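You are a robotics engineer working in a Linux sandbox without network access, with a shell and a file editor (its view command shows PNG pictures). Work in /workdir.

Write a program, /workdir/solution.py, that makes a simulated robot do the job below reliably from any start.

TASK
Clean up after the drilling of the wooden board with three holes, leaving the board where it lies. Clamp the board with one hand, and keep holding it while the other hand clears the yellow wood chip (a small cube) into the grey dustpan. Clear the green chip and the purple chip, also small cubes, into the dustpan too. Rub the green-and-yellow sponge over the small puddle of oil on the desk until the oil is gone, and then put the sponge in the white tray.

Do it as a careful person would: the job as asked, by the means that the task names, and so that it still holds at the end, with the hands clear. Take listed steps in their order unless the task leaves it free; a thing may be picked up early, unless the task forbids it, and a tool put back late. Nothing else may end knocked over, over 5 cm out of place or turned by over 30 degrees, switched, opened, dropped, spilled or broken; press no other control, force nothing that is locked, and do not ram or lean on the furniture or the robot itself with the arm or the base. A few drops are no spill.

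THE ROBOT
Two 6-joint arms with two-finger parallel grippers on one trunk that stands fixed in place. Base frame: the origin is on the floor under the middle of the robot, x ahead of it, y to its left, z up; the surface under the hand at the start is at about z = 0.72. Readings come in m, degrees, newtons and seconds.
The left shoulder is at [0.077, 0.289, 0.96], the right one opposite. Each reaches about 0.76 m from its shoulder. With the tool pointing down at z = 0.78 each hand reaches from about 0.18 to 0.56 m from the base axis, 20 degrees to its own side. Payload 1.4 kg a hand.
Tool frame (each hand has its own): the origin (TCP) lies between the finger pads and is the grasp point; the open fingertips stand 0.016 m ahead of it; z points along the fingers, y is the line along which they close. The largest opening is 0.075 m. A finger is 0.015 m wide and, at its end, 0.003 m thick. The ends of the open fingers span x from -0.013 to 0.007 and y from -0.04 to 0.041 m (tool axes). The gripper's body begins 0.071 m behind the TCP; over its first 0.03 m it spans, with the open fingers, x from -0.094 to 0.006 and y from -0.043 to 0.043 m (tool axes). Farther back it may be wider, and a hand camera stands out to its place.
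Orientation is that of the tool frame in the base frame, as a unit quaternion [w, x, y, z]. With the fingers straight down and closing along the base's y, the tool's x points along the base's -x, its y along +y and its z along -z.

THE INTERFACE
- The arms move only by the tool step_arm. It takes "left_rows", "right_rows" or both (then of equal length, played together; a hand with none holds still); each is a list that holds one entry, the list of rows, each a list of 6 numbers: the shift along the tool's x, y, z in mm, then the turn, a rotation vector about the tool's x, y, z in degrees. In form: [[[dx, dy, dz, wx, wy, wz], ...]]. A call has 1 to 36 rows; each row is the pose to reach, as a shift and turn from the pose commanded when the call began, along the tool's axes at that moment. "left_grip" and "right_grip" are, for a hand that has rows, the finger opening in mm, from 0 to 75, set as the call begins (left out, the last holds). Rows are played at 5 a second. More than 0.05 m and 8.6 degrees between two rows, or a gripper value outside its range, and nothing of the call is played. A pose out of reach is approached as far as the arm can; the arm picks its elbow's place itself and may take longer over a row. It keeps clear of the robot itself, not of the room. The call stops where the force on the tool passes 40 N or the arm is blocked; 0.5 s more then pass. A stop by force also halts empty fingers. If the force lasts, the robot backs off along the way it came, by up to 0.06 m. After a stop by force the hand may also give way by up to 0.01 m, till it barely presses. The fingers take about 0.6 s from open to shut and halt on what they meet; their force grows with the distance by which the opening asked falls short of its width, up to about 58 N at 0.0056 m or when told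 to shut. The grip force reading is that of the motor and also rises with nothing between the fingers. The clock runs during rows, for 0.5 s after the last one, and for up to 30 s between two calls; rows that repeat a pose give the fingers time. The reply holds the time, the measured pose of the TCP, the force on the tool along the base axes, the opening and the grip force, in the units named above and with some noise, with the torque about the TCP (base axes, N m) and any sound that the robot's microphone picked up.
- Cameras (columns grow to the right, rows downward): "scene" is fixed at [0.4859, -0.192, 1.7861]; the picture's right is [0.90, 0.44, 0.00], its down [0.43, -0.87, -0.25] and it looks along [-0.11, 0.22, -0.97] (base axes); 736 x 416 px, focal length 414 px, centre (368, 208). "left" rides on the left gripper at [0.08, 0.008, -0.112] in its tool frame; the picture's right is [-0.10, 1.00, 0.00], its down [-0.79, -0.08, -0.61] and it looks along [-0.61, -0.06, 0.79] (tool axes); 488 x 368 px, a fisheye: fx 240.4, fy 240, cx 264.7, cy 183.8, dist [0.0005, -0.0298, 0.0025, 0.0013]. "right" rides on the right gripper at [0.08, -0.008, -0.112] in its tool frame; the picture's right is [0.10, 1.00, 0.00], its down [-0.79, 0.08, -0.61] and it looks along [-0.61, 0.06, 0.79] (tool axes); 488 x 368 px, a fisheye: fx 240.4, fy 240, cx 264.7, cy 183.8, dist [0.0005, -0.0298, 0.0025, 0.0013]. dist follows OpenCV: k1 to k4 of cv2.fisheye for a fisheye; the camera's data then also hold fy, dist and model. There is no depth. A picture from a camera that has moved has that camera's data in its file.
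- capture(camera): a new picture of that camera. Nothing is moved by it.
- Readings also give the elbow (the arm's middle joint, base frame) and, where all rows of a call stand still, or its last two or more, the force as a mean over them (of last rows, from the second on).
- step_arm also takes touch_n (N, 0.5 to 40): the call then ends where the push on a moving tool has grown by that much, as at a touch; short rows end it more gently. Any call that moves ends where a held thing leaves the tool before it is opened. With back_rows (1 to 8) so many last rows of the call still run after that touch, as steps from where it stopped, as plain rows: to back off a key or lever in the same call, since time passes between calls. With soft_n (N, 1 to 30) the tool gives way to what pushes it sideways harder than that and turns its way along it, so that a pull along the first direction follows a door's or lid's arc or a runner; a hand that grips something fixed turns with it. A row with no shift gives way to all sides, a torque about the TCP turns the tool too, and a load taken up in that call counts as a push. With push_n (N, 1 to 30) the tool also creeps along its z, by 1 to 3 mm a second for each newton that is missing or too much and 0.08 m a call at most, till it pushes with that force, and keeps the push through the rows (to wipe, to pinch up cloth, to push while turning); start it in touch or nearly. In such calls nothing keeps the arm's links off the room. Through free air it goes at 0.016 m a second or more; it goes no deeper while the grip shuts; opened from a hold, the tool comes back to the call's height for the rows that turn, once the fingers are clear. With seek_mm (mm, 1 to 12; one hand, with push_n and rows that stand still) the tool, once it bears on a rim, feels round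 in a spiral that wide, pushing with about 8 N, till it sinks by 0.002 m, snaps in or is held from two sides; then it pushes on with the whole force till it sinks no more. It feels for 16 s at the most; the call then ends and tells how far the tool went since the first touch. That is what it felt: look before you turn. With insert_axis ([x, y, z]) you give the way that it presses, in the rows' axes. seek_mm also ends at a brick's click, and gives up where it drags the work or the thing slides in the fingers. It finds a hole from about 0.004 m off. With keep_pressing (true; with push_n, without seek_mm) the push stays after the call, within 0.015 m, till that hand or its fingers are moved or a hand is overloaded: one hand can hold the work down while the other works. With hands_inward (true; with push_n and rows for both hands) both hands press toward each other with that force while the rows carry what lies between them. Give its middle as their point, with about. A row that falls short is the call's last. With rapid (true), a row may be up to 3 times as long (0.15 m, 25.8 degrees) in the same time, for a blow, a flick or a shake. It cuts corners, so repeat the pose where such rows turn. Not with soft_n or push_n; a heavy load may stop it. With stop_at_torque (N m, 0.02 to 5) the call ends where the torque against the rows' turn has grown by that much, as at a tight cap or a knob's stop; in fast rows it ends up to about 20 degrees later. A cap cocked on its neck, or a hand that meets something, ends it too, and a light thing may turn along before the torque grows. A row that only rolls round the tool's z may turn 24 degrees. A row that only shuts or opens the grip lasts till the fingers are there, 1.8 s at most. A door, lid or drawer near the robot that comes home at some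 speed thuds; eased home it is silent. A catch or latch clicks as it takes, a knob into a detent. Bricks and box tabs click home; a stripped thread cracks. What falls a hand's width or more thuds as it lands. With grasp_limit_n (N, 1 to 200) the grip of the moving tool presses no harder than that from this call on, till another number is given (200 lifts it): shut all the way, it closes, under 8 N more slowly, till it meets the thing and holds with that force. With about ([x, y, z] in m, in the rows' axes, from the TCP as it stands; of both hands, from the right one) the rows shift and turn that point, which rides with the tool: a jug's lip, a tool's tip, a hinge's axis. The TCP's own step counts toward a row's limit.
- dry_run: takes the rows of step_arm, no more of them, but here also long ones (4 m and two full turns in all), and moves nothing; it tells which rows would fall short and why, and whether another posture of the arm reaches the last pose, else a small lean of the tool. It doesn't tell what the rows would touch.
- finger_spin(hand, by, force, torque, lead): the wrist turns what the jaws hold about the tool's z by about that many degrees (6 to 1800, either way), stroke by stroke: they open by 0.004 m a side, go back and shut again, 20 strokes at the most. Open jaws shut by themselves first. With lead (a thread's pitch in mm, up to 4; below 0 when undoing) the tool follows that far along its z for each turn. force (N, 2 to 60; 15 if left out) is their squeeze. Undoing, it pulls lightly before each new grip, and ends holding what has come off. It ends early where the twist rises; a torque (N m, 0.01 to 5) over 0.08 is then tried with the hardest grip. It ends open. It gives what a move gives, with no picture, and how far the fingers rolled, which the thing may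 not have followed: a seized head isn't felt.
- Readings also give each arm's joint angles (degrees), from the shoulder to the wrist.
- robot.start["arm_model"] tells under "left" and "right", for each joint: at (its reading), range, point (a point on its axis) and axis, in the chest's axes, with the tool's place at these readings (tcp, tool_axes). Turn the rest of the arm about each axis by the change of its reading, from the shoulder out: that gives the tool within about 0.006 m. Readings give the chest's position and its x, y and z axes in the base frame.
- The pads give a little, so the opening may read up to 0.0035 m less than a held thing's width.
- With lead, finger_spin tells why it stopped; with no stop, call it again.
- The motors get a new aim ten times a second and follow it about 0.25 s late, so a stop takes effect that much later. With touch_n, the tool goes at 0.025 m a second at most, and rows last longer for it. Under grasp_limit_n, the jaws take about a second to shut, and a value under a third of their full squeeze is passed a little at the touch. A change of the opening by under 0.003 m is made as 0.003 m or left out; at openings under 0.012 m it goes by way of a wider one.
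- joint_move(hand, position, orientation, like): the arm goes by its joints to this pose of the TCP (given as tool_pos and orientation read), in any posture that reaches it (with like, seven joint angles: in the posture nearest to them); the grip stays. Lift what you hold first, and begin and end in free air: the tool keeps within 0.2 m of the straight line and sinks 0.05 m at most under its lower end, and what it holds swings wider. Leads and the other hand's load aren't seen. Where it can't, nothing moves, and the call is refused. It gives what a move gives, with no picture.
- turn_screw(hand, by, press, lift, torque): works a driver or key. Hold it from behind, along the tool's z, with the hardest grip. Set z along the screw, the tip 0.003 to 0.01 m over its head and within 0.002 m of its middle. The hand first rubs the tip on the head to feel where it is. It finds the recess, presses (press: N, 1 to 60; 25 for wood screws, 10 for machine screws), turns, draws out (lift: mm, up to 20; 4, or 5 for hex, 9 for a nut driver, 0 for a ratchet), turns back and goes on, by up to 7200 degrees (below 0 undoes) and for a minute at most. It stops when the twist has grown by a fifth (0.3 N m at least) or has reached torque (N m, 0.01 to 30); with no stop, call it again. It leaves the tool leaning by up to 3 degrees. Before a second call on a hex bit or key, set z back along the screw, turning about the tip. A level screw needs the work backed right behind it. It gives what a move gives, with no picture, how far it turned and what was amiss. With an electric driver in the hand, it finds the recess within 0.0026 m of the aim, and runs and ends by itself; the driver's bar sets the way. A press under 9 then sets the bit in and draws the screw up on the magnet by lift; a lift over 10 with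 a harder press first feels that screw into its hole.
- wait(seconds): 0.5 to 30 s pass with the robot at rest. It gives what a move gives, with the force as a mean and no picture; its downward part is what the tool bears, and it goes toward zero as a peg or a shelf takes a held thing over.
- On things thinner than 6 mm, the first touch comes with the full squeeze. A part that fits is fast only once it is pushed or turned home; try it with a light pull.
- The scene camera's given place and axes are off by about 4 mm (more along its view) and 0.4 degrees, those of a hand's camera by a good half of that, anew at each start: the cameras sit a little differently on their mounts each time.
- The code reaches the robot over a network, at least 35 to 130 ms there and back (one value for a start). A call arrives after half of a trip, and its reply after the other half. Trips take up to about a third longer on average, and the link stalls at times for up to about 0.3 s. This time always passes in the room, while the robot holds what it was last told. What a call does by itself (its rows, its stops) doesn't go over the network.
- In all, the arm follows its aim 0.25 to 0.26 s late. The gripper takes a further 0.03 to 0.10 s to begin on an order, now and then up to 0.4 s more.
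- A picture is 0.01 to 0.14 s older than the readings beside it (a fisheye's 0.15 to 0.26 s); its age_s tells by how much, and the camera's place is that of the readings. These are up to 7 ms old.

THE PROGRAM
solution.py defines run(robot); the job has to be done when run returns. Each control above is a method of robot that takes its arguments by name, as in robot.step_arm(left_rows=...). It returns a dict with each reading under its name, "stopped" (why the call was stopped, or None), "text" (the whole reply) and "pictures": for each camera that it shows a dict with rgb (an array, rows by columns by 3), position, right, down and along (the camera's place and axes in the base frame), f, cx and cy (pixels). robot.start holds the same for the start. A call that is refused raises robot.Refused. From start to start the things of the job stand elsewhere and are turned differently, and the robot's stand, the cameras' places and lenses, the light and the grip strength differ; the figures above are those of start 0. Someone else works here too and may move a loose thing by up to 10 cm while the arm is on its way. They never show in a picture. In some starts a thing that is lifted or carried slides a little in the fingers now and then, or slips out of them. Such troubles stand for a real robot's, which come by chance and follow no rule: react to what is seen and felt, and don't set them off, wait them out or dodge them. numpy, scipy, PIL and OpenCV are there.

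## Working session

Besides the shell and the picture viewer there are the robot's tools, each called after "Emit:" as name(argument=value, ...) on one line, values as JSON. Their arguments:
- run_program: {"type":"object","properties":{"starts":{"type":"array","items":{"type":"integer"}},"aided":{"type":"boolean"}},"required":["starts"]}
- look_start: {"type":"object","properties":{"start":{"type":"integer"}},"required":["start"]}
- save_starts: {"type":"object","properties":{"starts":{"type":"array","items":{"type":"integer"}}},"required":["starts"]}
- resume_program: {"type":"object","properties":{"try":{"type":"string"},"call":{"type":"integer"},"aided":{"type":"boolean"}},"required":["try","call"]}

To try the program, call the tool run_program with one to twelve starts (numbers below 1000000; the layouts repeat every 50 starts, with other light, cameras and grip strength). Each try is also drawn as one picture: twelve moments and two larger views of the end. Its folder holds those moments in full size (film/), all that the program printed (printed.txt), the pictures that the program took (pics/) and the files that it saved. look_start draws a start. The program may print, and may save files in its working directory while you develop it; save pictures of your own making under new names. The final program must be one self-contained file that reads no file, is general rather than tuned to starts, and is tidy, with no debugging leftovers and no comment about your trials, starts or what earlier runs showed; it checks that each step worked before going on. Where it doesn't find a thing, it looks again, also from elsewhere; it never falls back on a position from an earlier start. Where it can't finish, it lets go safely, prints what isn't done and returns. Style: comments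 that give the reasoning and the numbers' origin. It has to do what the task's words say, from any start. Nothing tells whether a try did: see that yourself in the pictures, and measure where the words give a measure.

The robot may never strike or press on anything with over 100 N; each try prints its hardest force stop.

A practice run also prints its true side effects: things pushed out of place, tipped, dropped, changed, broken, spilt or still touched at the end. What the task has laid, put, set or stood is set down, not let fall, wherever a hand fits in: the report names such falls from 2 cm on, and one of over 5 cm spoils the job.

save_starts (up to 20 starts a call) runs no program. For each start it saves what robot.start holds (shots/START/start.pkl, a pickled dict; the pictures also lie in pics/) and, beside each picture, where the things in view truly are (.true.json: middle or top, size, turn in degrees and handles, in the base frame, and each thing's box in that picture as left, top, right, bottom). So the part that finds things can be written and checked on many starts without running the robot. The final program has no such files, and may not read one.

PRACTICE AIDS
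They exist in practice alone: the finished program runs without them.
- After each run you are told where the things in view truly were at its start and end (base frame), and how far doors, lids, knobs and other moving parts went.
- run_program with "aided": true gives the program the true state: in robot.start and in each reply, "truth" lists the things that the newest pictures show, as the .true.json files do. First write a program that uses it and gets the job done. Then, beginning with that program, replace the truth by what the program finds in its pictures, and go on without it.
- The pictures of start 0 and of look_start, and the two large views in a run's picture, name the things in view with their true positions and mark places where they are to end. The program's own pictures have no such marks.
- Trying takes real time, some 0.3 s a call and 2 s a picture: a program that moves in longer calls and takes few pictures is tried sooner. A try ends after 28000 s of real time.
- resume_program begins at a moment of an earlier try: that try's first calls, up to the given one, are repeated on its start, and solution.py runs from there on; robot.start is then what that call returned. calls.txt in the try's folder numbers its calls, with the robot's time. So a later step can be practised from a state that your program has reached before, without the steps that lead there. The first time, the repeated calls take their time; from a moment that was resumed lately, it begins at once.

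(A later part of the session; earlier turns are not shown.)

View /workdir/runs/015_start4/film.png

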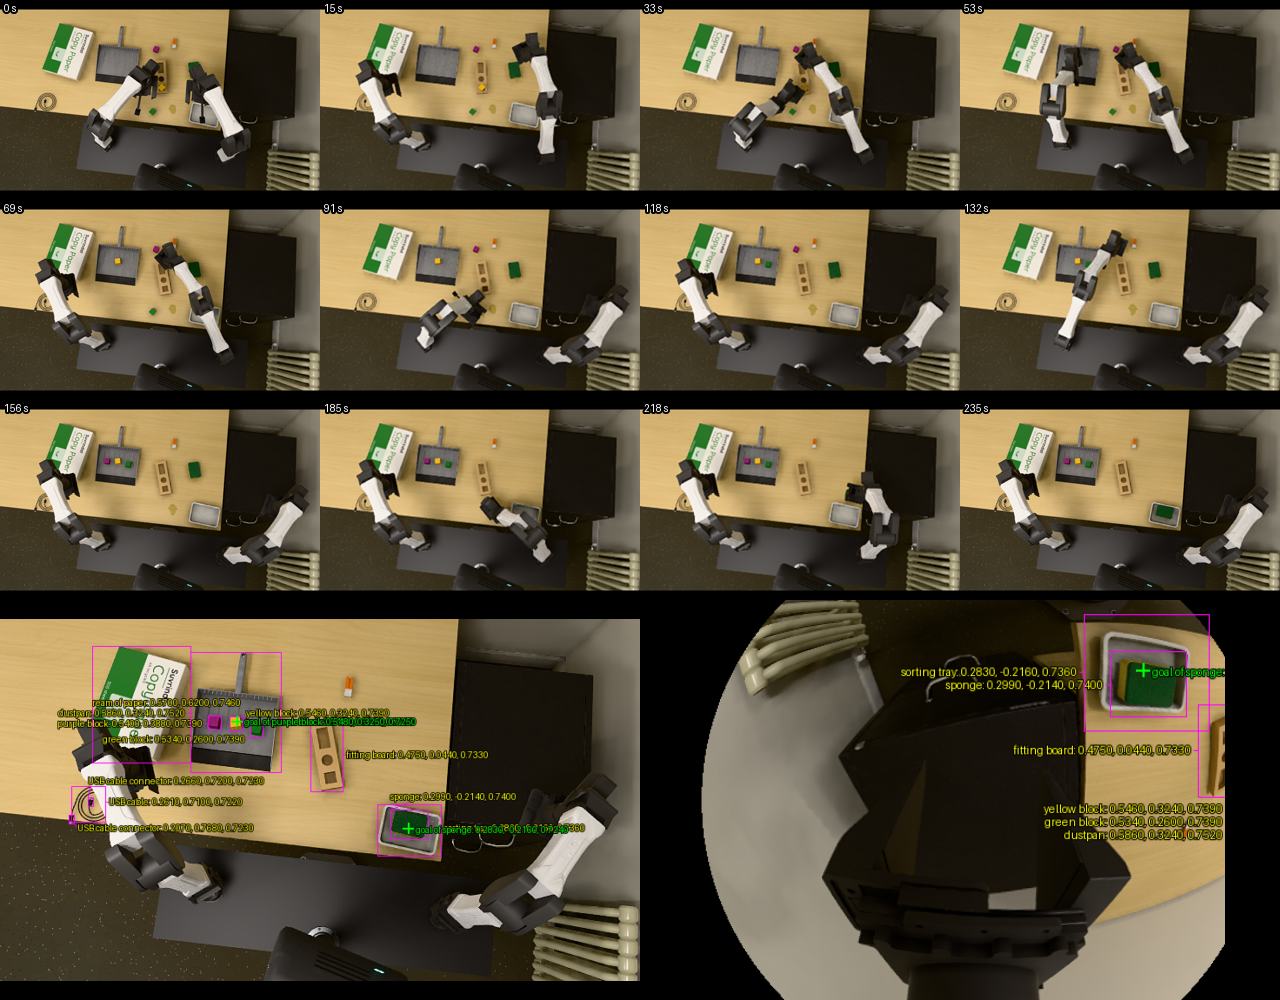

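```bash
cd /workdir && for s in 0 4 8 16; do echo == $s; grep -E "^oil|sight tray|^##" runs/015_start$s/log.txt | head -9 | cut -c1-120; done; grep -A12 "put right sponge" runs/015_start0/log.txt | cut -c1-170; ls runs/015_start8/pics | grep right.png | tr '\n' ' ';  ls runs/015_start0/pics | grep right.png | tr '\n' ' '
```

```text
== 0
oil 54 area 0 (array([-0.049, -0.022]), array([-0.005,  0.008]))
oil 2 area 0 (array([0.042, 0.03 ]), array([0.042, 0.031]))
oil 4 area 0 (array([ 0.04 , -0.054]), array([0.043, 0.02 ]))
oil 0 area 0 0
sight tray [-7.1 -1.1  0. ] -0.2 dz 2.0 tilt [0.5 0.2] share 1.00
sight tray [-7.4  1.4  0. ] 0.0 dz 4.3 tilt [ 0.4 -0.4] share 1.00
## The job is done.
== 4
oil 235 area 1733 (array([-0.031, -0.023]), array([0.029, 0.032]))
## Setback: the right arm was stopped: it fell short
oil 0 area 0 0
oil 0 area 0 0
sight tray [ 2.9 -0.1  0. ] -1.0 dz 2.5 tilt [ 0.4 -0.8] share 1.00
sight tray [-0.2 -0.2  0. ] -1.4 dz 3.5 tilt [ 0.3 -0.1] share 0.50
## The job is done.
== 8
oil 95 area 0 (array([-0.036, -0.039]), array([0.009, 0.017]))
## Setback: the right arm was stopped: it fell short
oil 0 area 0 0
## Setback: the right arm was stopped: it fell short
oil 0 area 0 0
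## Setback: the right arm was stopped: it fell short
oil 0 area 0 0
## Setback: the right arm was stopped: it fell short
oil 0 area 0 0
== 16
oil 172 area 2026 (array([-0.039, -0.018]), array([0.029, 0.035]))
oil 0 area 0 0
sight tray [-7.2  6.7  0. ] -4.9 dz 1.2 tilt [-0.1  0.5] share 1.00
sight tray [1.1 2.1 0. ] -4.8 dz 3.5 tilt [-0.2 -0.3] share 1.00
## The job is done.
put right sponge
  [136] 248.2 r n18 at [ 0.441 -0.332  0.824] e [-4.3  1.2  1.3] 0.8 F [4. 0. 0.] o 44.0 g 6.0  
  [137] capture right
sight tray [-7.1 -1.1  0. ] -0.2 dz 2.0 tilt [0.5 0.2] share 1.00
  [138] 250.2 r n6 at [ 0.343 -0.278  0.822] e [-5.4  1.4  1.4] 0.9 F [ 3. -0. -1.] o 44.0 g 5.6  
  [139] capture right
sight tray [-7.4  1.4  0. ] 0.0 dz 4.3 tilt [ 0.4 -0.4] share 1.00
  [140] 251.4 r n2 at [ 0.348 -0.278  0.822] e [-6.3  2.7  2.9] 0.8 F [-2. -0.  0.] o 44.0 g 6.0  
  [141] 253.3 r n6 at [ 0.353 -0.281  0.765] e [-2.2  1.8  4.8] 0.5 F [-3.  0.  1.] o 44.0 g 5.9  
  [142] 254.3 r n2 at [ 0.349 -0.28   0.763] e [-1.5  1.2  5.5] 0.6 F [-1.  0.  2.] o 44.0 g 5.7  
  [143] 256.0 r n6 at [ 0.348 -0.28   0.754] e [-1.7  1.1 17.3] 0.7 F [ 4.  0. -0.] o 44.0 g 6.2 ['touch_n'] stopped in row 5 (right hand): the force on the tool changed 
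  [144] 257.1 r n3 at [ 0.349 -0.28   0.754] e [ 0.  -0.2 11.2] 0.2 F [ 4.  0. -1.] o 44.0 g 6.6 ['touch_n'] stopped in row 2 (right hand): the force on the tool changed 
  [146] 259.3 r n1 at [ 0.347 -0.28   0.753] e [-1.3  0.  -0.6] 0.5 F [ 0. -0.  0.] o 68.2 g 0.0 ['grasp_limit_n'] 
000_right.png 008_right.png 012_right.png 127_right.png 131_right.png 142_right.png 153_right.png 164_right.png 175_right.png 186_right.png 197_right.png 208_right.png 215_right.png 218_right.png 227_right.png 000_right.png 007_right.png 010_right.png 116_right.png 121_right.png 128_right.png 140_right.png 151_right.png 163_right.png 166_right.png 168_right.png 178_right.png 
```

```bash
cd /workdir; ls; wc -l src/*.py; cat src/a_base.py src/b_arm.py
```

```text
build.sh
dev.py
ed.py
exp1.py
exp2.py
exp3.py
exp4.py
exp5.py
exp6.py
kin0.py
log.txt
mock.py
mont.py
old
pics
runs
shots
solution.py
src
start0
t1.py
t10.py
t11.py
t12.py
t13.py
t14.py
t15.py
t16.py
t17.py
t18.py
t19.py
t2.py
t20.py
t21.py
t22.py
t23.py
t24.py
t25.py
t26.py
t27.py
t28.py
t29.py
t3.py
t4.py
t5.py
t6.py
t7.py
t8.py
t9.py
tab.py
v
   79 src/a_base.py
   91 src/b_arm.py
  383 src/c_vis.py
  318 src/d_plan.py
   96 src/e_act.py
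  463 src/f_job.py
   86 src/z_dev.py
 1516 total
import collections
import itertools

import cv2
import numpy as np
from scipy.spatial.transform import Rotation

# ---------------------------------------------------------------- geometry

DESK = 0.72                                   # height of the desk top
SIDE = {"left": 1.0, "right": -1.0}
OTHER = {"left": "right", "right": "left"}
UP = np.array([0.0, 0.0, 1.0])


def turn(axis, angle):
    """Rotation matrices about axis 0, 1 or 2; the angle may be an array."""
    angle = np.asarray(angle, float)
    i, j = (axis + 1) % 3, (axis + 2) % 3
    R = np.zeros(angle.shape + (3, 3))
    R[..., axis, axis] = 1
    R[..., i, i] = R[..., j, j] = np.cos(angle)
    R[..., j, i] = np.sin(angle)
    R[..., i, j] = -np.sin(angle)
    return R


def pose(p, R):
    p = np.asarray(p, float)
    T = np.zeros(np.broadcast_shapes(p.shape[:-1], R.shape[:-2]) + (4, 4))
    T[..., :3, :3], T[..., :3, 3], T[..., 3, 3] = R, p, 1
    return T


def inv(T):
    return pose(-T[:3, :3].T @ T[:3, 3], T[:3, :3].T)


def apply(T, points):
    return np.asarray(points, float) @ T[:3, :3].T + T[:3, 3]


def shifted(T, by):
    return pose(T[..., :3, 3] + by, T[..., :3, :3])


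def rotvec(R):
    return Rotation.from_matrix(R).as_rotvec()


def apart(A, B):
    """Distance (m) and angle (degrees) between two poses."""
    return np.linalg.norm(A[:3, 3] - B[:3, 3]), np.degrees(np.linalg.norm(rotvec(A[:3, :3].T @ B[:3, :3])))


def line(A, B, step=0.01, turn_step=3.0):
    """Poses on the straight way from A to B, without A."""
    distance, angle = apart(A, B)
    n = max(1, int(np.ceil(max(distance / step, angle / turn_step))))
    s = np.arange(1, n + 1)[:, None] / n
    R = A[:3, :3] @ Rotation.from_rotvec(s * rotvec(A[:3, :3].T @ B[:3, :3])).as_matrix()
    return list(pose(A[:3, 3] + s * (B[:3, 3] - A[:3, 3]), R))


def tool_rot(heading, lean=0.0, cant=0.0):
    """Tool orientation (degrees). All zero: fingers down, camera on the robot's side. lean tips
    the fingers towards the heading, which lowers the camera; cant tips the line of closing."""
    heading, lean, cant = np.radians(heading), np.radians(lean), np.radians(cant)
    return turn(2, heading) @ turn(0, cant) @ turn(1, -lean) @ np.diag([-1.0, 1.0, -1.0])


def placed(place):
    """A thing's place is (x, y, height of its foot, yaw in radians)."""
    return pose(place[:3], turn(2, place[3]))


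def grid(*axes):
    """All combinations of the given values, one array for each axis."""
    return np.array(list(itertools.product(*axes)), float).T


# ---------------------------------------------------------------- the arm
# Link lengths (m) and joint ranges as robot.start["arm_model"] gives them. The six angles are:
# swivel, shoulder, elbow, wrist pitch, wrist yaw, roll.

UPPER, FORE, WRIST = 0.264, np.array([0.245, 0, 0.06]), 0.074
HAND = np.array([0.1663, 0, -0.044])          # from the wrist to the TCP
FLANGE = np.array([[0.0, 0, 1], [0, 1, 0], [-1, 0, 0]])
LIMIT = np.radians([[-140, -85, 22, -85, -80, -114], [140, 115, 170, 85, 80, 114]])   # some degrees inside the stops


def foot(hand):
    return np.array([0.06, 0.3 * SIDE[hand], 0.96])


def frames(hand, q):
    """Poses of upper arm, forearm, wrist link and tool."""
    q = np.moveaxis(np.asarray(q, float), -1, 0)
    R1 = turn(2, q[0])
    R2 = R1 @ turn(1, q[1])
    R3 = R2 @ turn(1, q[2] - np.pi / 2)
    R4 = R3 @ turn(1, q[3])
    R6 = R4 @ turn(2, q[4]) @ turn(0, q[5])
    shoulder = foot(hand) + R1 @ [0.02, 0, 0]
    elbow = shoulder + R2 @ [0, 0, UPPER]
    wrist = elbow + R3 @ FORE
    return pose(shoulder, R2), pose(elbow, R3), pose(wrist, R4), pose(wrist + R4 @ [WRIST, 0, 0] + R6 @ HAND, R6 @ FLANGE)


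def joints(hand, T):
    """The angles for a tool pose. Out of reach, the elbow comes out straight, which is out of range."""
    R6 = T[..., :3, :3] @ FLANGE.T
    w = T[..., :3, 3] - R6 @ HAND - foot(hand)
    swivel = np.arctan2(w[..., 1], w[..., 0])
    M = turn(2, -swivel) @ R6
    pitch = np.arctan2(-M[..., 2, 0], M[..., 0, 0])
    r = np.hypot(w[..., 0], w[..., 1]) - 0.02 - WRIST * np.cos(pitch)
    z = w[..., 2] + WRIST * np.sin(pitch)
    fore = np.linalg.norm(FORE)
    bend = np.arccos(np.clip((r * r + z * z - UPPER ** 2 - fore ** 2) / (2 * UPPER * fore), -1, 1))
    shoulder = np.arctan2(r, z) - np.arctan2(fore * np.sin(bend), UPPER + fore * np.cos(bend))
    elbow = bend + np.arctan2(FORE[2], FORE[0])
    return np.stack([swivel, shoulder, elbow, pitch - (shoulder + elbow - np.pi / 2),
                     np.arcsin(np.clip(M[..., 1, 0], -1, 1)), np.arctan2(-M[..., 1, 2], M[..., 1, 1])], -1)


def slack(q):
    """Degrees from the nearest end of a joint's range; below 0 the pose is out of reach."""
    return np.degrees(np.minimum(q - LIMIT[0], LIMIT[1] - q).min(-1))


# The arm's bulk as balls (x, y, z, radius) in the frames above, after the gripper's given
# measures and the arm's outline in the pictures. The first three of a finger are its tip.
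FINGER = np.array([[-0.003, 0.002, 0.009, 0.007], [0, 0.003, -0.003, 0.007], [-0.015, 0.003, -0.003, 0.007]]
                  + [[x, 0.006, -0.018, 0.009] for x in (-0.002, -0.019, -0.035)]
                  + [[x, 0.009, -0.036, 0.012] for x in (-0.005, -0.028, -0.051)]
                  + [[x, 0.012, -0.056, 0.014] for x in (-0.006, -0.032, -0.058, -0.083)])
BODY = ([[x, y, -0.074, 0.017] for x in (-0.009, -0.044, -0.079) for y in (-0.032, 0, 0.032)]
        + [[-0.044, 0, z, 0.033] for z in (-0.1, -0.125, -0.15, -0.175)] + [[-0.085, 0, -0.098, 0.018]]
        + [[x, 0, -0.116, 0.009] for x in (0, 0.02, 0.04, 0.06)])                # the camera's stalk
LINKS = (np.array([[0, 0, z, 0.045] for z in (0, 0.06, 0.12, 0.18)]),
         np.array([[0, 0, 0, 0.055], [0.01, 0, 0.05, 0.05]] + [[x, 0, 0.04, 0.05] for x in (0.06, 0.11, 0.16, 0.205)]),
         np.array([[0, 0, 0, 0.048], [0.04, 0, 0.02, 0.036], [0.074, 0, 0.058, 0.044]]))


def carried(T, balls):
    """Balls given in the frames T, in the base frame."""
    P = balls[:, :3] @ np.swapaxes(T[..., :3, :3], -1, -2) + T[..., None, :3, 3]
    return np.concatenate([P, np.broadcast_to(balls[:, 3:], P.shape[:-1] + (1,))], -1)


def hand_balls(hand, opening):
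    finger = FINGER + [0, opening / 2, 0, 0]
    return np.vstack([finger, finger * [1, -1, 1, 1], BODY, [0.087, 0.008 * SIDE[hand], -0.121, 0.017]])


def arm_balls(hand, q, tool_balls):
    parts = [carried(T, balls) for T, balls in zip(frames(hand, q), LINKS + (tool_balls,))]
    return np.concatenate(parts[::-1], -2)


def gaps(A, B):
    """The free room between each of the n arms A and each of the m arms B, as an n by m array."""
    A, b = A.astype(np.float32), B.astype(np.float32).reshape(-1, 4)
    squares = (b[:, :3] ** 2).sum(1)
    out = np.empty((len(A), len(B)))
    for i, a in enumerate(A):
        d = np.sqrt(np.maximum((a[:, :3] ** 2).sum(1)[:, None] + squares - 2 * a[:, :3] @ b[:, :3].T, 0))
        out[i] = ((d - a[:, 3:]).min(0) - b[:, 3]).reshape(len(B), -1).min(1)
    return out
```

```bash
cd /workdir; cat src/c_vis.py
```

```text
# ---------------------------------------------------------------- the things' shapes
# All in the thing's own frame (origin under its middle), measured in the cameras' pictures.

CHIPS = ("yellow", "green", "purple")
CHIP = 0.03                                   # edge of a chip
BOARD = (0.064, 0.2, 0.026)
SPONGE = (0.09, 0.06, 0.032)
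PAN_FLOOR, TRAY_FLOOR = 0.005, 0.004
SQUARE_HOLE, ROUND_HOLE, OBLONG_HOLE = -0.07, -0.014, 0.054    # along the board; all 0.034 wide


def corners(x, y, z0, z1):
    return grid((-x / 2, x / 2), (-y / 2, y / 2), (z0, z1)).T


def rounded(x, y, r, z):
    a = np.radians([0, 45, 90])
    quarter = np.c_[x / 2 - r + r * np.cos(a), y / 2 - r + r * np.sin(a), [z] * 3]
    return np.vstack([quarter * [i, j, 1] for i in (1, -1) for j in (1, -1)])


def ring(points):
    return np.stack([points, np.roll(points, -1, 0)], 1)


def board_rims():
    """The rims of the holes, and for each piece of rim the middle of its hole. The square one comes last."""
    a = np.radians(np.arange(0, 360, 30))
    square = np.array([[-1, -1, 0], [1, -1, 0], [1, 1, 0], [-1, 1, 0]])
    circle = 0.0174 * np.c_[np.cos(a), np.sin(a), 0 * a]
    middles = np.array([[0, y, BOARD[2]] for y in [OBLONG_HOLE] * 4 + [ROUND_HOLE] * 12 + [SQUARE_HOLE] * 4])
    return np.vstack([ring(square * [0.017, 0.032, 0]), ring(circle), ring(square * 0.017)]) + middles[:, None], middles


RIMS = board_rims()
HULL = {name: corners(CHIP, CHIP, 0, CHIP) for name in CHIPS}
HULL["board"] = corners(BOARD[0], BOARD[1], 0, BOARD[2])
HULL["sponge"] = np.vstack([rounded(0.092, 0.062, 0.007, z) for z in (0.026, 0.032)])   # its green layer
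HULL["tray"] = rounded(0.169, 0.119, 0.015, 0.032)               # its rim; the walls mirror the wood
HULL["pan"] = np.array([[x, y, z] for y in (-0.121, 0.121)       # the lip is at +x, the handle at -x
                        for x, z in ((-0.082, 0), (-0.08, 0.051), (0, 0.043), (0.132, 0.002))])
# The point that a thing's patch of colour is centred on, and that patch's area from above.
PATCH = {name: ((0, 0, CHIP / 2), 0.0011) for name in CHIPS}
PATCH.update(board=((0, OBLONG_HOLE, BOARD[2]), 0.0021), sponge=((0, 0, 0.03), 0.0057),
             tray=((0, 0, 0.02), 0.018), pan=((0, 0, 0.01), 0.038))
SYMMETRY = dict({name: 90 for name in CHIPS}, board=360, pan=360, sponge=180, tray=180)
# The mix of red, green and blue that is higher inside a thing's outline than on the desk.
CONTRAST = dict(yellow=(0.2, 0.85, -1), green=(-1, 0, 0), purple=(0, -1, 0), sponge=(-1, 0, 0),
                tray=(-0.7, 0, 0.7), pan=(-1, 0, 0.2), board=(0, -1, 0))
WORK_AREA = np.array([[0.12, -0.5], [0.92, 0.5]])              # about what the two arms reach


def outline(name, place, eye, covered=True):
    """A thing's edges as seen from eye, in its own frame, and for each a point on its inner side."""
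    if name == "board":                       # wood on wood: only the holes stand out, unless a chip covers one
        return [part[:-4] if covered else part for part in RIMS]
    V = HULL[name]
    d = V - apply(inv(placed(place)), eye)
    z = d.mean(0) / np.linalg.norm(d.mean(0))
    across = np.linalg.svd(z[None])[2][1:]
    flat = d @ across.T / np.maximum(d @ z, 1e-3)[:, None]
    order = cv2.convexHull(flat.astype(np.float32), returnPoints=False)[:, 0]
    return ring(V[order]), np.tile(V.mean(0), (len(order), 1))


def surface(things, name, xy):
    """Height of what the named thing rests on at xy."""
    for base, low, high, top in (("board", (-0.032, -0.1), (0.032, 0.1), BOARD[2]),
                                 ("pan", (-0.08, -0.12), (0.1, 0.12), PAN_FLOOR),
                                 ("tray", (-0.073, -0.048), (0.073, 0.048), TRAY_FLOOR)):
        if name not in ("board", "pan", "tray") and base in things:
            p = apply(inv(placed(things[base])), [xy[0], xy[1], 0])[:2]
            if within(p, (low, high)):
                return DESK + top
    return DESK


# ---------------------------------------------------------------- seeing

def sample(image, uv):
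    uv = np.asarray(uv, np.float32)
    flat = uv.reshape(len(uv), -1, 2)
    out = cv2.remap(image, flat, None, cv2.INTER_LINEAR, borderMode=cv2.BORDER_REPLICATE)
    return out.reshape(uv.shape[:-1] + image.shape[2:])


def contours(mask, least):
    """The outlines of those patches that are at least so many pixels thick."""
    mask = cv2.morphologyEx(mask.astype(np.uint8), cv2.MORPH_OPEN, np.ones((least, least), np.uint8))
    return cv2.findContours(mask, cv2.RETR_EXTERNAL, cv2.CHAIN_APPROX_NONE)[0]


def within(points, bounds):
    return np.all(points > bounds[0]) and np.all(points < bounds[1])


def camera_pose(picture):
    u, _, vt = np.linalg.svd(np.stack([picture["right"], picture["down"], picture["along"]], 1))
    return pose(picture["position"], u @ vt)


class View:
    """One picture. Colours are taken relative to the desk's, which undoes light and colour cast."""

    def __init__(self, picture, arms=(), mount=None, opening=0.0):
        self.rgb = np.asarray(picture["rgb"])
        self.T = camera_pose(picture)
        self.f = np.array([picture["f"], picture.get("fy", picture["f"])], float)
        self.c = np.array([picture["cx"], picture["cy"]], float)
        self.k = np.array(picture["dist"], float) if picture.get("model") == "fisheye" else None
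        self.tool = None if mount is None else self.T @ inv(mount)
        self.covered = True                   # whether the yellow chip may lie on the board's square hole
        image = cv2.GaussianBlur(self.rgb.astype(np.float32), (0, 0), 0.8) + 2
        self.open = np.zeros(image.shape[:2], np.float32)        # 1 where the desk can be seen
        self.open[3:-3, 3:-3] = 1
        for *middle, radius in arms:
            ahead = apply(inv(self.T), middle)[2]
            if ahead > 2 * radius:
                cv2.circle(self.open, self.project(middle).round().astype(int), int(self.f[0] * (radius + 0.006) / ahead), 0, -1)
        if mount is not None:
            self.open[self.own_hand(mount, opening) > 0] = 0
            v, u = np.indices(self.open.shape)
            self.open[np.hypot(u - self.c[0], v - self.c[1]) > 1.04 * self.f[0]] = 0      # beyond the lens's circle
        r, g, b = np.moveaxis(image, -1, 0)
        wood = (self.open > 0) & (g > 70) & (r > 1.35 * b) & (r < 3.5 * b) & (r > 0.9 * g) & (r < 1.5 * g)
        self.image = image / np.median(image[wood] if wood.any() else image[self.open > 0], 0)
        logs = np.log(self.image + 0.02)
        self.light = logs[..., 1]
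        self.red, self.blue = logs[..., 0] - self.light, logs[..., 2] - self.light
        self.tint = self.blue + 1.2 * self.red                   # low on oil, but not in shade, which also reddens
        self.pale = self.blue > 0.2 + 0.35 * np.clip(self.light, 0, 0.35)     # more so than the desk's sheen

    def project(self, points, T=None):
        T = self.T if T is None else T
        X = (np.asarray(points, float) - T[:3, 3]) @ T[:3, :3]
        if self.k is None:
            return X[..., :2] / X[..., 2:] * self.f + self.c
        r = np.maximum(np.hypot(X[..., 0], X[..., 1]), 1e-9)
        angle = np.minimum(np.arctan2(r, X[..., 2]), 1.8)        # the lens model folds back farther out
        return X[..., :2] * (angle * self.stretch(angle) / r)[..., None] * self.f + self.c

    def stretch(self, angle):
        return np.polyval(np.r_[self.k[::-1], 1], angle ** 2)

    def on_plane(self, uv, z):
        """Where the rays of these pixels meet the level z (far off, for rays that don't)."""
        m = (np.asarray(uv, float) - self.c) / self.f
        ahead = np.ones_like(m[..., :1])
        if self.k is not None:
            angle = bent = np.maximum(np.linalg.norm(m, axis=-1, keepdims=True), 1e-9)
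            for _ in range(8):
                angle = bent / self.stretch(angle)
            m, ahead = m * np.sin(angle) / bent, np.cos(angle)
        d = np.concatenate([m, ahead], -1) @ self.T[:3, :3].T
        return self.T[:3, 3] + d * (z - self.T[2, 3]) / np.minimum(d[..., 2:], -1e-3)

    def own_hand(self, mount, opening):
        """The pixels that the camera's own gripper covers."""
        finger = np.array([[0.008, 0, 0.017], [-0.012, 0, 0.017], [0.008, 0.004, 0.017], [0.008, 0.025, -0.055],
                           [0.008, 0.025, -0.066], [0.008, 0, -0.066], [-0.094, 0, -0.06]]) + [0, opening / 2, 0]
        body = grid((0.009, -0.094), (-0.055, 0.055), (-0.062, -0.2)).T
        mask = np.zeros(self.rgb.shape[:2], np.uint8)
        for V in (finger, finger * [1, -1, 1], body):
            dense = np.linspace(V[:, None], V[None], 5).reshape(-1, 3)
            cv2.fillConvexPoly(mask, cv2.convexHull(self.project(dense, mount).round().astype(np.int32)), 1)
        return cv2.dilate(mask, np.ones((9, 9), np.uint8))

    def colour(self, name):
        """The pixels that have the thing's colour. The limits lie about halfway to the desk's."""
        light, red, blue = self.light, self.red, self.blue
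        if name == "purple":
            return (red > 0.45) & (blue > 0.6) & (light + red > -1.7)
        if name in ("green", "sponge"):
            return (red < -0.5) & (light > -1.9)
        if name == "yellow":
            return (blue < -0.8) & (np.abs(red - 0.1) < 0.22) & (light > -0.75)
        if name == "board":                   # a hole: wood, darker than all within a hole's width
            width = int(0.05 * self.f[0] / (self.T[2, 3] - DESK)) | 1
            around = cv2.morphologyEx(light, cv2.MORPH_CLOSE, cv2.getStructuringElement(cv2.MORPH_ELLIPSE, (width, width)))
            return (light < around - 0.2) & (blue < 0.15) & (red > 0)
        return self.pale & (red < 0) & (light > -0.9)            # the pan's and the tray's grey

    def patches(self, name):
        """Middles of the patches of colour that are about the thing's size."""
        anchor, area = PATCH[name]
        found = []
        for contour in contours(self.colour(name) * self.open, 3):
            points = self.on_plane(contour[:, 0], DESK + anchor[2])
            m = cv2.moments((points[:, :2] * 1000).astype(np.float32))
            if 0.2 < m["m00"] * 1e-6 / area < (4 if name in CHIPS else 2):
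                xy = np.array([m["m10"], m["m01"]]) / m["m00"] / 1000
                if within(xy, WORK_AREA):
                    found.append(self.project([xy[0], xy[1], DESK + anchor[2]]))
        return found

    def edge_samples(self, name, place, T=None):
        """Points along the outline: in the thing's frame, in the picture, and their outward normals."""
        T = self.T if T is None else T
        at = placed(place)
        edges, inner = outline(name, place, T[:3, 3], self.covered)
        ends = self.project(apply(at, edges), T)
        counts = np.clip(np.linalg.norm(ends[:, 1] - ends[:, 0], axis=1) / 3, 1, 12).astype(int)
        k = np.repeat(np.arange(len(edges)), counts)
        along = edges[k, 1] - edges[k, 0]
        P = edges[k, 0] + np.concatenate([0.1 + 0.8 * (np.arange(n) + 0.5) / n for n in counts])[:, None] * along
        uv = self.project(apply(at, P), T)
        t = self.project(apply(at, P + 0.01 * along), T) - uv
        N = np.c_[t[:, 1], -t[:, 0]] / np.maximum(np.linalg.norm(t, axis=1, keepdims=True), 1e-9)
        inward = self.project(apply(at, P + 0.01 * (inner[k] - P)), T) - uv
        return P, uv, N * -np.sign((inward * N).sum(1))[:, None]

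    def match(self, name, guesses, span):
        """Slides the outline of each guessed place by up to span pixels; gives the best score, place and shift."""
        if name == "board":
            inside = -np.clip(self.light, -1.2, 0.4) / 0.25
        elif name == "pan":                   # grey, or the black of its lip and shaded walls
            inside = self.pale | (self.light < -1.1)
        else:
            inside = self.colour(name)
        blur = 1.0 if self.tool is None else 1.8                 # a hand's unknown tilt distorts the outline
        inside = cv2.GaussianBlur(inside.astype(np.float32), (0, 0), blur)
        steps = np.linspace(-span, span, 2 * int(np.ceil(span / 2)) + 1)
        shifts = grid(steps, steps).T[:, None]
        best = (-1.0, None, None)
        for place in guesses:
            at = placed(place)
            _, uv, N = self.edge_samples(name, place)
            seen = sample(self.open, uv + shifts)
            step = np.clip(sample(inside, uv - 2.5 * blur * N + shifts) - sample(inside, uv + 2.5 * blur * N + shifts), -0.3, 1)
            score = (step * seen).sum(1) / np.maximum(seen.sum(1), 0.4 * len(uv))
            if name == "pan":                 # its outline is nearly square: the black lip tells the front
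                lip, floor = (sample(self.light, self.project(apply(at, grid([x], (-0.08, -0.04, 0, 0.04, 0.08), [0.004]).T)) + shifts)
                              for x in (0.11, 0.06))
                score = 0.7 * score + 0.3 * np.clip(floor - lip, 0, 1).mean(1)
            score -= 0.04 * np.linalg.norm(shifts[:, 0], axis=1) / span      # no sliding along a half-hidden outline
            i = score.argmax()
            if score[i] > best[0]:
                best = (score[i], place, shifts[i, 0])
        return best

    def edges_near(self, name, place, T, reach):
        """For each point of the outline the sharpest step of colour within reach pixels across it."""
        P, uv, N = self.edge_samples(name, place, T)
        steps = np.arange(-reach - 1, reach + 1.01, 0.5)
        profile = sample(self.image, uv[:, None] + steps[:, None] * N[:, None]) @ np.array(CONTRAST[name])
        drop, at = profile[:, :-4] - profile[:, 4:], steps[2:-2]
        i = np.clip((drop * np.exp(-0.5 * (at / reach) ** 2)).argmax(1), 1, len(at) - 2)
        a, b, c = (drop[np.arange(len(drop)), i + j] for j in (-1, 0, 1))
        offset = at[i] + 0.5 * np.clip(0.5 * (a - c) / np.minimum(a - 2 * b + c, -1e-6), -1, 1)
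        seen = sample(self.open, uv) > 0.99
        return P, uv + offset[:, None] * N, N, seen * np.clip((b - 0.03) / 0.07, 0, 1), seen

    def fit(self, name, place, shift):
        """Fits the thing's place to its edges. A hand's true height and tilt differ from the readings
        by some mm and degrees, so they are fitted too. Gives the share of the outline that fits,
        the place, and the true pose of the camera."""
        pivot = (self.T if self.tool is None else self.tool)[:3, 3]
        spread = np.r_[0.05, 0.05, 0.5, (0.007, 0.045, 0.045) if self.tool is not None else (1e-6,) * 3]

        def unpack(x):
            R = Rotation.from_rotvec([x[4], x[5], 0]).as_matrix()
            camera = pose(pivot + R @ (self.T[:3, 3] - pivot) + x[3] * UP, R @ self.T[:3, :3])
            return place + [x[0], x[1], 0, x[2]], camera

        def miss(x):
            at, camera = unpack(x)
            return ((self.project(apply(placed(at), P), camera) - uv) * N).sum(1)

        def solve(x, weight, outlier):
            for _ in range(3):
                r = miss(x)
                J = np.stack([(miss(x + e) - r) / 1e-5 for e in np.eye(6) * 1e-5], 1)
                w = weight / (1 + (r / outlier) ** 2) ** 2 / 1.5 ** 2              # edges are good to 1.5 px
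                x = x - np.linalg.solve(J.T @ (J * w[:, None]) + np.diag(spread ** -2.0), J.T @ (w * r) + x / spread ** 2)
            return x

        P, uv, N = self.edge_samples(name, place)
        uv = uv + shift
        x = solve(np.zeros(6), 0.1 * sample(self.open, uv) + 0.01, np.inf)         # first the outline as it was matched
        for reach in (10, 8, 6, 4, 2.5, 2.5) if self.tool is not None else (3, 2.5, 2):
            P, uv, N, weight, seen = self.edges_near(name, *unpack(x), reach)
            x = solve(x, weight, 0.35 * reach)
        share = (weight * (np.abs(miss(x)) < 1.3)).sum() / max(seen.sum(), 0.4 * len(seen))
        return (share, *unpack(x))

    def find(self, name, things, expected=None):
        """Looks for a thing: all over the picture, or round the place where it is expected.
        Gives its place and the camera's true pose, or None."""
        anchor = np.array(PATCH[name][0])
        self.covered = "yellow" not in things or things["yellow"][2] == DESK + BOARD[2]
        found = []

        def judge(score, place, shift):
            if score > 0.45:
                share, place, camera = self.fit(name, place, shift)
                afloat = abs(place[2] - surface(things, name, place[:2])) > 0.01
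                # A corner of the sponge has the colours of two of the chips.
                on_sponge = name in CHIPS and "sponge" in things and np.all(np.abs(apply(inv(placed(things["sponge"])), place[:3])) < (0.05, 0.035, 1))
                if share > 0.45 and not afloat and not on_sponge:
                    in_view = sample(self.open, self.edge_samples(name, place, camera)[1]).mean()
                    found.append((score + share + 0.5 * in_view, place, camera))

        if expected is not None:              # 42 px: a hand's error of 6 degrees and 16 mm, and the scene camera's
            span = 42 if self.tool is not None else 10
            judge(*self.match(name, [expected + [0, 0, 0, a] for a in np.radians([-8, -4, 0, 4, 8])], span))
        if not found or found[0][0] < 1.75:
            for uv in self.patches(name):
                z = surface(things, name, self.on_plane(uv, DESK + BOARD[2] + anchor[2]))
                if z != DESK + BOARD[2]:
                    z = surface(things, name, self.on_plane(uv, DESK + anchor[2]))
                middle = self.on_plane(uv, z + anchor[2])
                yaws = np.radians(np.arange(0, SYMMETRY[name], 6))
                guesses = [np.r_[middle - turn(2, yaw) @ anchor, yaw] for yaw in yaws]
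                span = {"pan": 0.04, "tray": 0.025}.get(name, 0.012) * self.f[0] / np.linalg.norm(middle - self.T[:3, 3])
                judge(*self.match(name, guesses, span))
        return max(found, key=lambda entry: entry[0])[1:] if found else None

    def bare(self, things):
        """The pixels of the desk that neither an arm nor a known thing covers."""
        parts = contours((self.wood() & (self.light > -0.5)) * self.open, 7)      # the floor is brown too, but darker
        largest = max(map(cv2.contourArea, parts), default=0)
        mask = np.ones(self.open.shape, np.uint8)
        if largest:
            cv2.fillConvexPoly(mask, cv2.convexHull(np.vstack([c for c in parts if cv2.contourArea(c) > largest / 10])), 0)
        for name, place in things.items():
            for V in [HULL[name]] + [corners(sx, sy, 0, top) + [x, y, 0] for x, y, sx, sy, top in BOXES[name]]:
                V = apply(placed(place), V + 0.007 * np.sign(V - V.mean(0)))
                cv2.fillConvexPoly(mask, cv2.convexHull(self.project(V).round().astype(np.int32)), 1)
        return (self.open > 0) & (mask == 0)

    def wood(self):
        return (np.abs(self.red - 0.08) < 0.25) & (self.blue > -0.65) & ~self.pale & (self.light > -1)

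    def on_desk(self, contour):
        return self.on_plane(contour[:, 0], DESK)[:, :2].astype(np.float32)

    def oil(self, things):
        """The outlines of the patches of oil, the largest first. Oil takes a third of the blue out
        of the wood's colour, with a sharp rim, whereas the light that yellow things throw on it
        fades softly. A glare counts where oil is beside it."""
        bare = self.bare(things)
        desk = (bare & self.wood()).astype(np.float32)
        size = 0.05 * self.f[0] / (self.T[2, 3] - DESK)

        def local(values):                    # less the mean of the wood round about
            return values - cv2.GaussianBlur(values * desk, (0, 0), size) / (cv2.GaussianBlur(desk, (0, 0), size) + 1e-6)

        oily = (desk > 0) & (local(self.tint) < -0.15) & (np.abs(local(self.light)) < 0.3)
        near = cv2.distanceTransform(1 - oily.astype(np.uint8), cv2.DIST_L2, 3) < 0.35 * size
        rim = cv2.morphologyEx(self.tint, cv2.MORPH_GRADIENT, np.ones((5, 5)))
        found = []
        glare = bare & near & (local(self.light) > 0.05) & (local(self.tint) > 0.1)
        for contour in contours(cv2.morphologyEx((oily | glare).astype(np.uint8), cv2.MORPH_CLOSE, np.ones((4, 4))), 3):
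            u, v = contour[:, 0].T
            points = self.on_desk(contour)
            if np.percentile(rim[v, u], 25) > 0.18 and within(points, WORK_AREA):
                found.append(points)
        return sorted(found, key=cv2.contourArea, reverse=True)

    def drops(self, things):
        """The points of oil that are too small for an outline. The camera's grain stays under 0.1."""
        block = np.ones((11, 11), np.uint8)
        desk = cv2.erode((self.bare(things) & self.wood()).astype(np.uint8), block) > 0
        v, u = np.nonzero(desk & (cv2.morphologyEx(self.tint, cv2.MORPH_BLACKHAT, block) > 0.13))
        return self.on_plane(np.c_[u, v], DESK)[:, :2]

    def clutter(self, things):
        """Boxes round whatever else lies on the desk, which is neither wood, shade nor oil. Heights can't
        be seen from above, so a thing is taken to be as high as it is wide, up to 0.06 m."""
        foreign = self.pale | (np.abs(self.red - 0.08) > 0.3) | (self.blue < -1.1) | (self.light < -1.5)
        oil = self.oil(things)
        known = np.array([place[:2] for place in things.values()]).reshape(-1, 2)
        boxes = []
        for contour in contours(self.bare(things) & foreign, 4):
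            points = self.on_desk(contour)
            (x, y), size, yaw = cv2.minAreaRect(points)
            covers = np.abs((known - (x, y)) @ turn(2, np.radians(yaw))[:2, :2]) < np.array(size) / 2 + 0.02
            if (any(within(p, WORK_AREA) for p in points) and not covers.all(1).any()
                    and all(cv2.pointPolygonTest(patch, (x, y), True) < -0.015 for patch in oil)):
                boxes.append((x, y, np.radians(yaw), size[0] / 2, size[1] / 2, DESK + min(*size, 0.06)))
        return boxes
```

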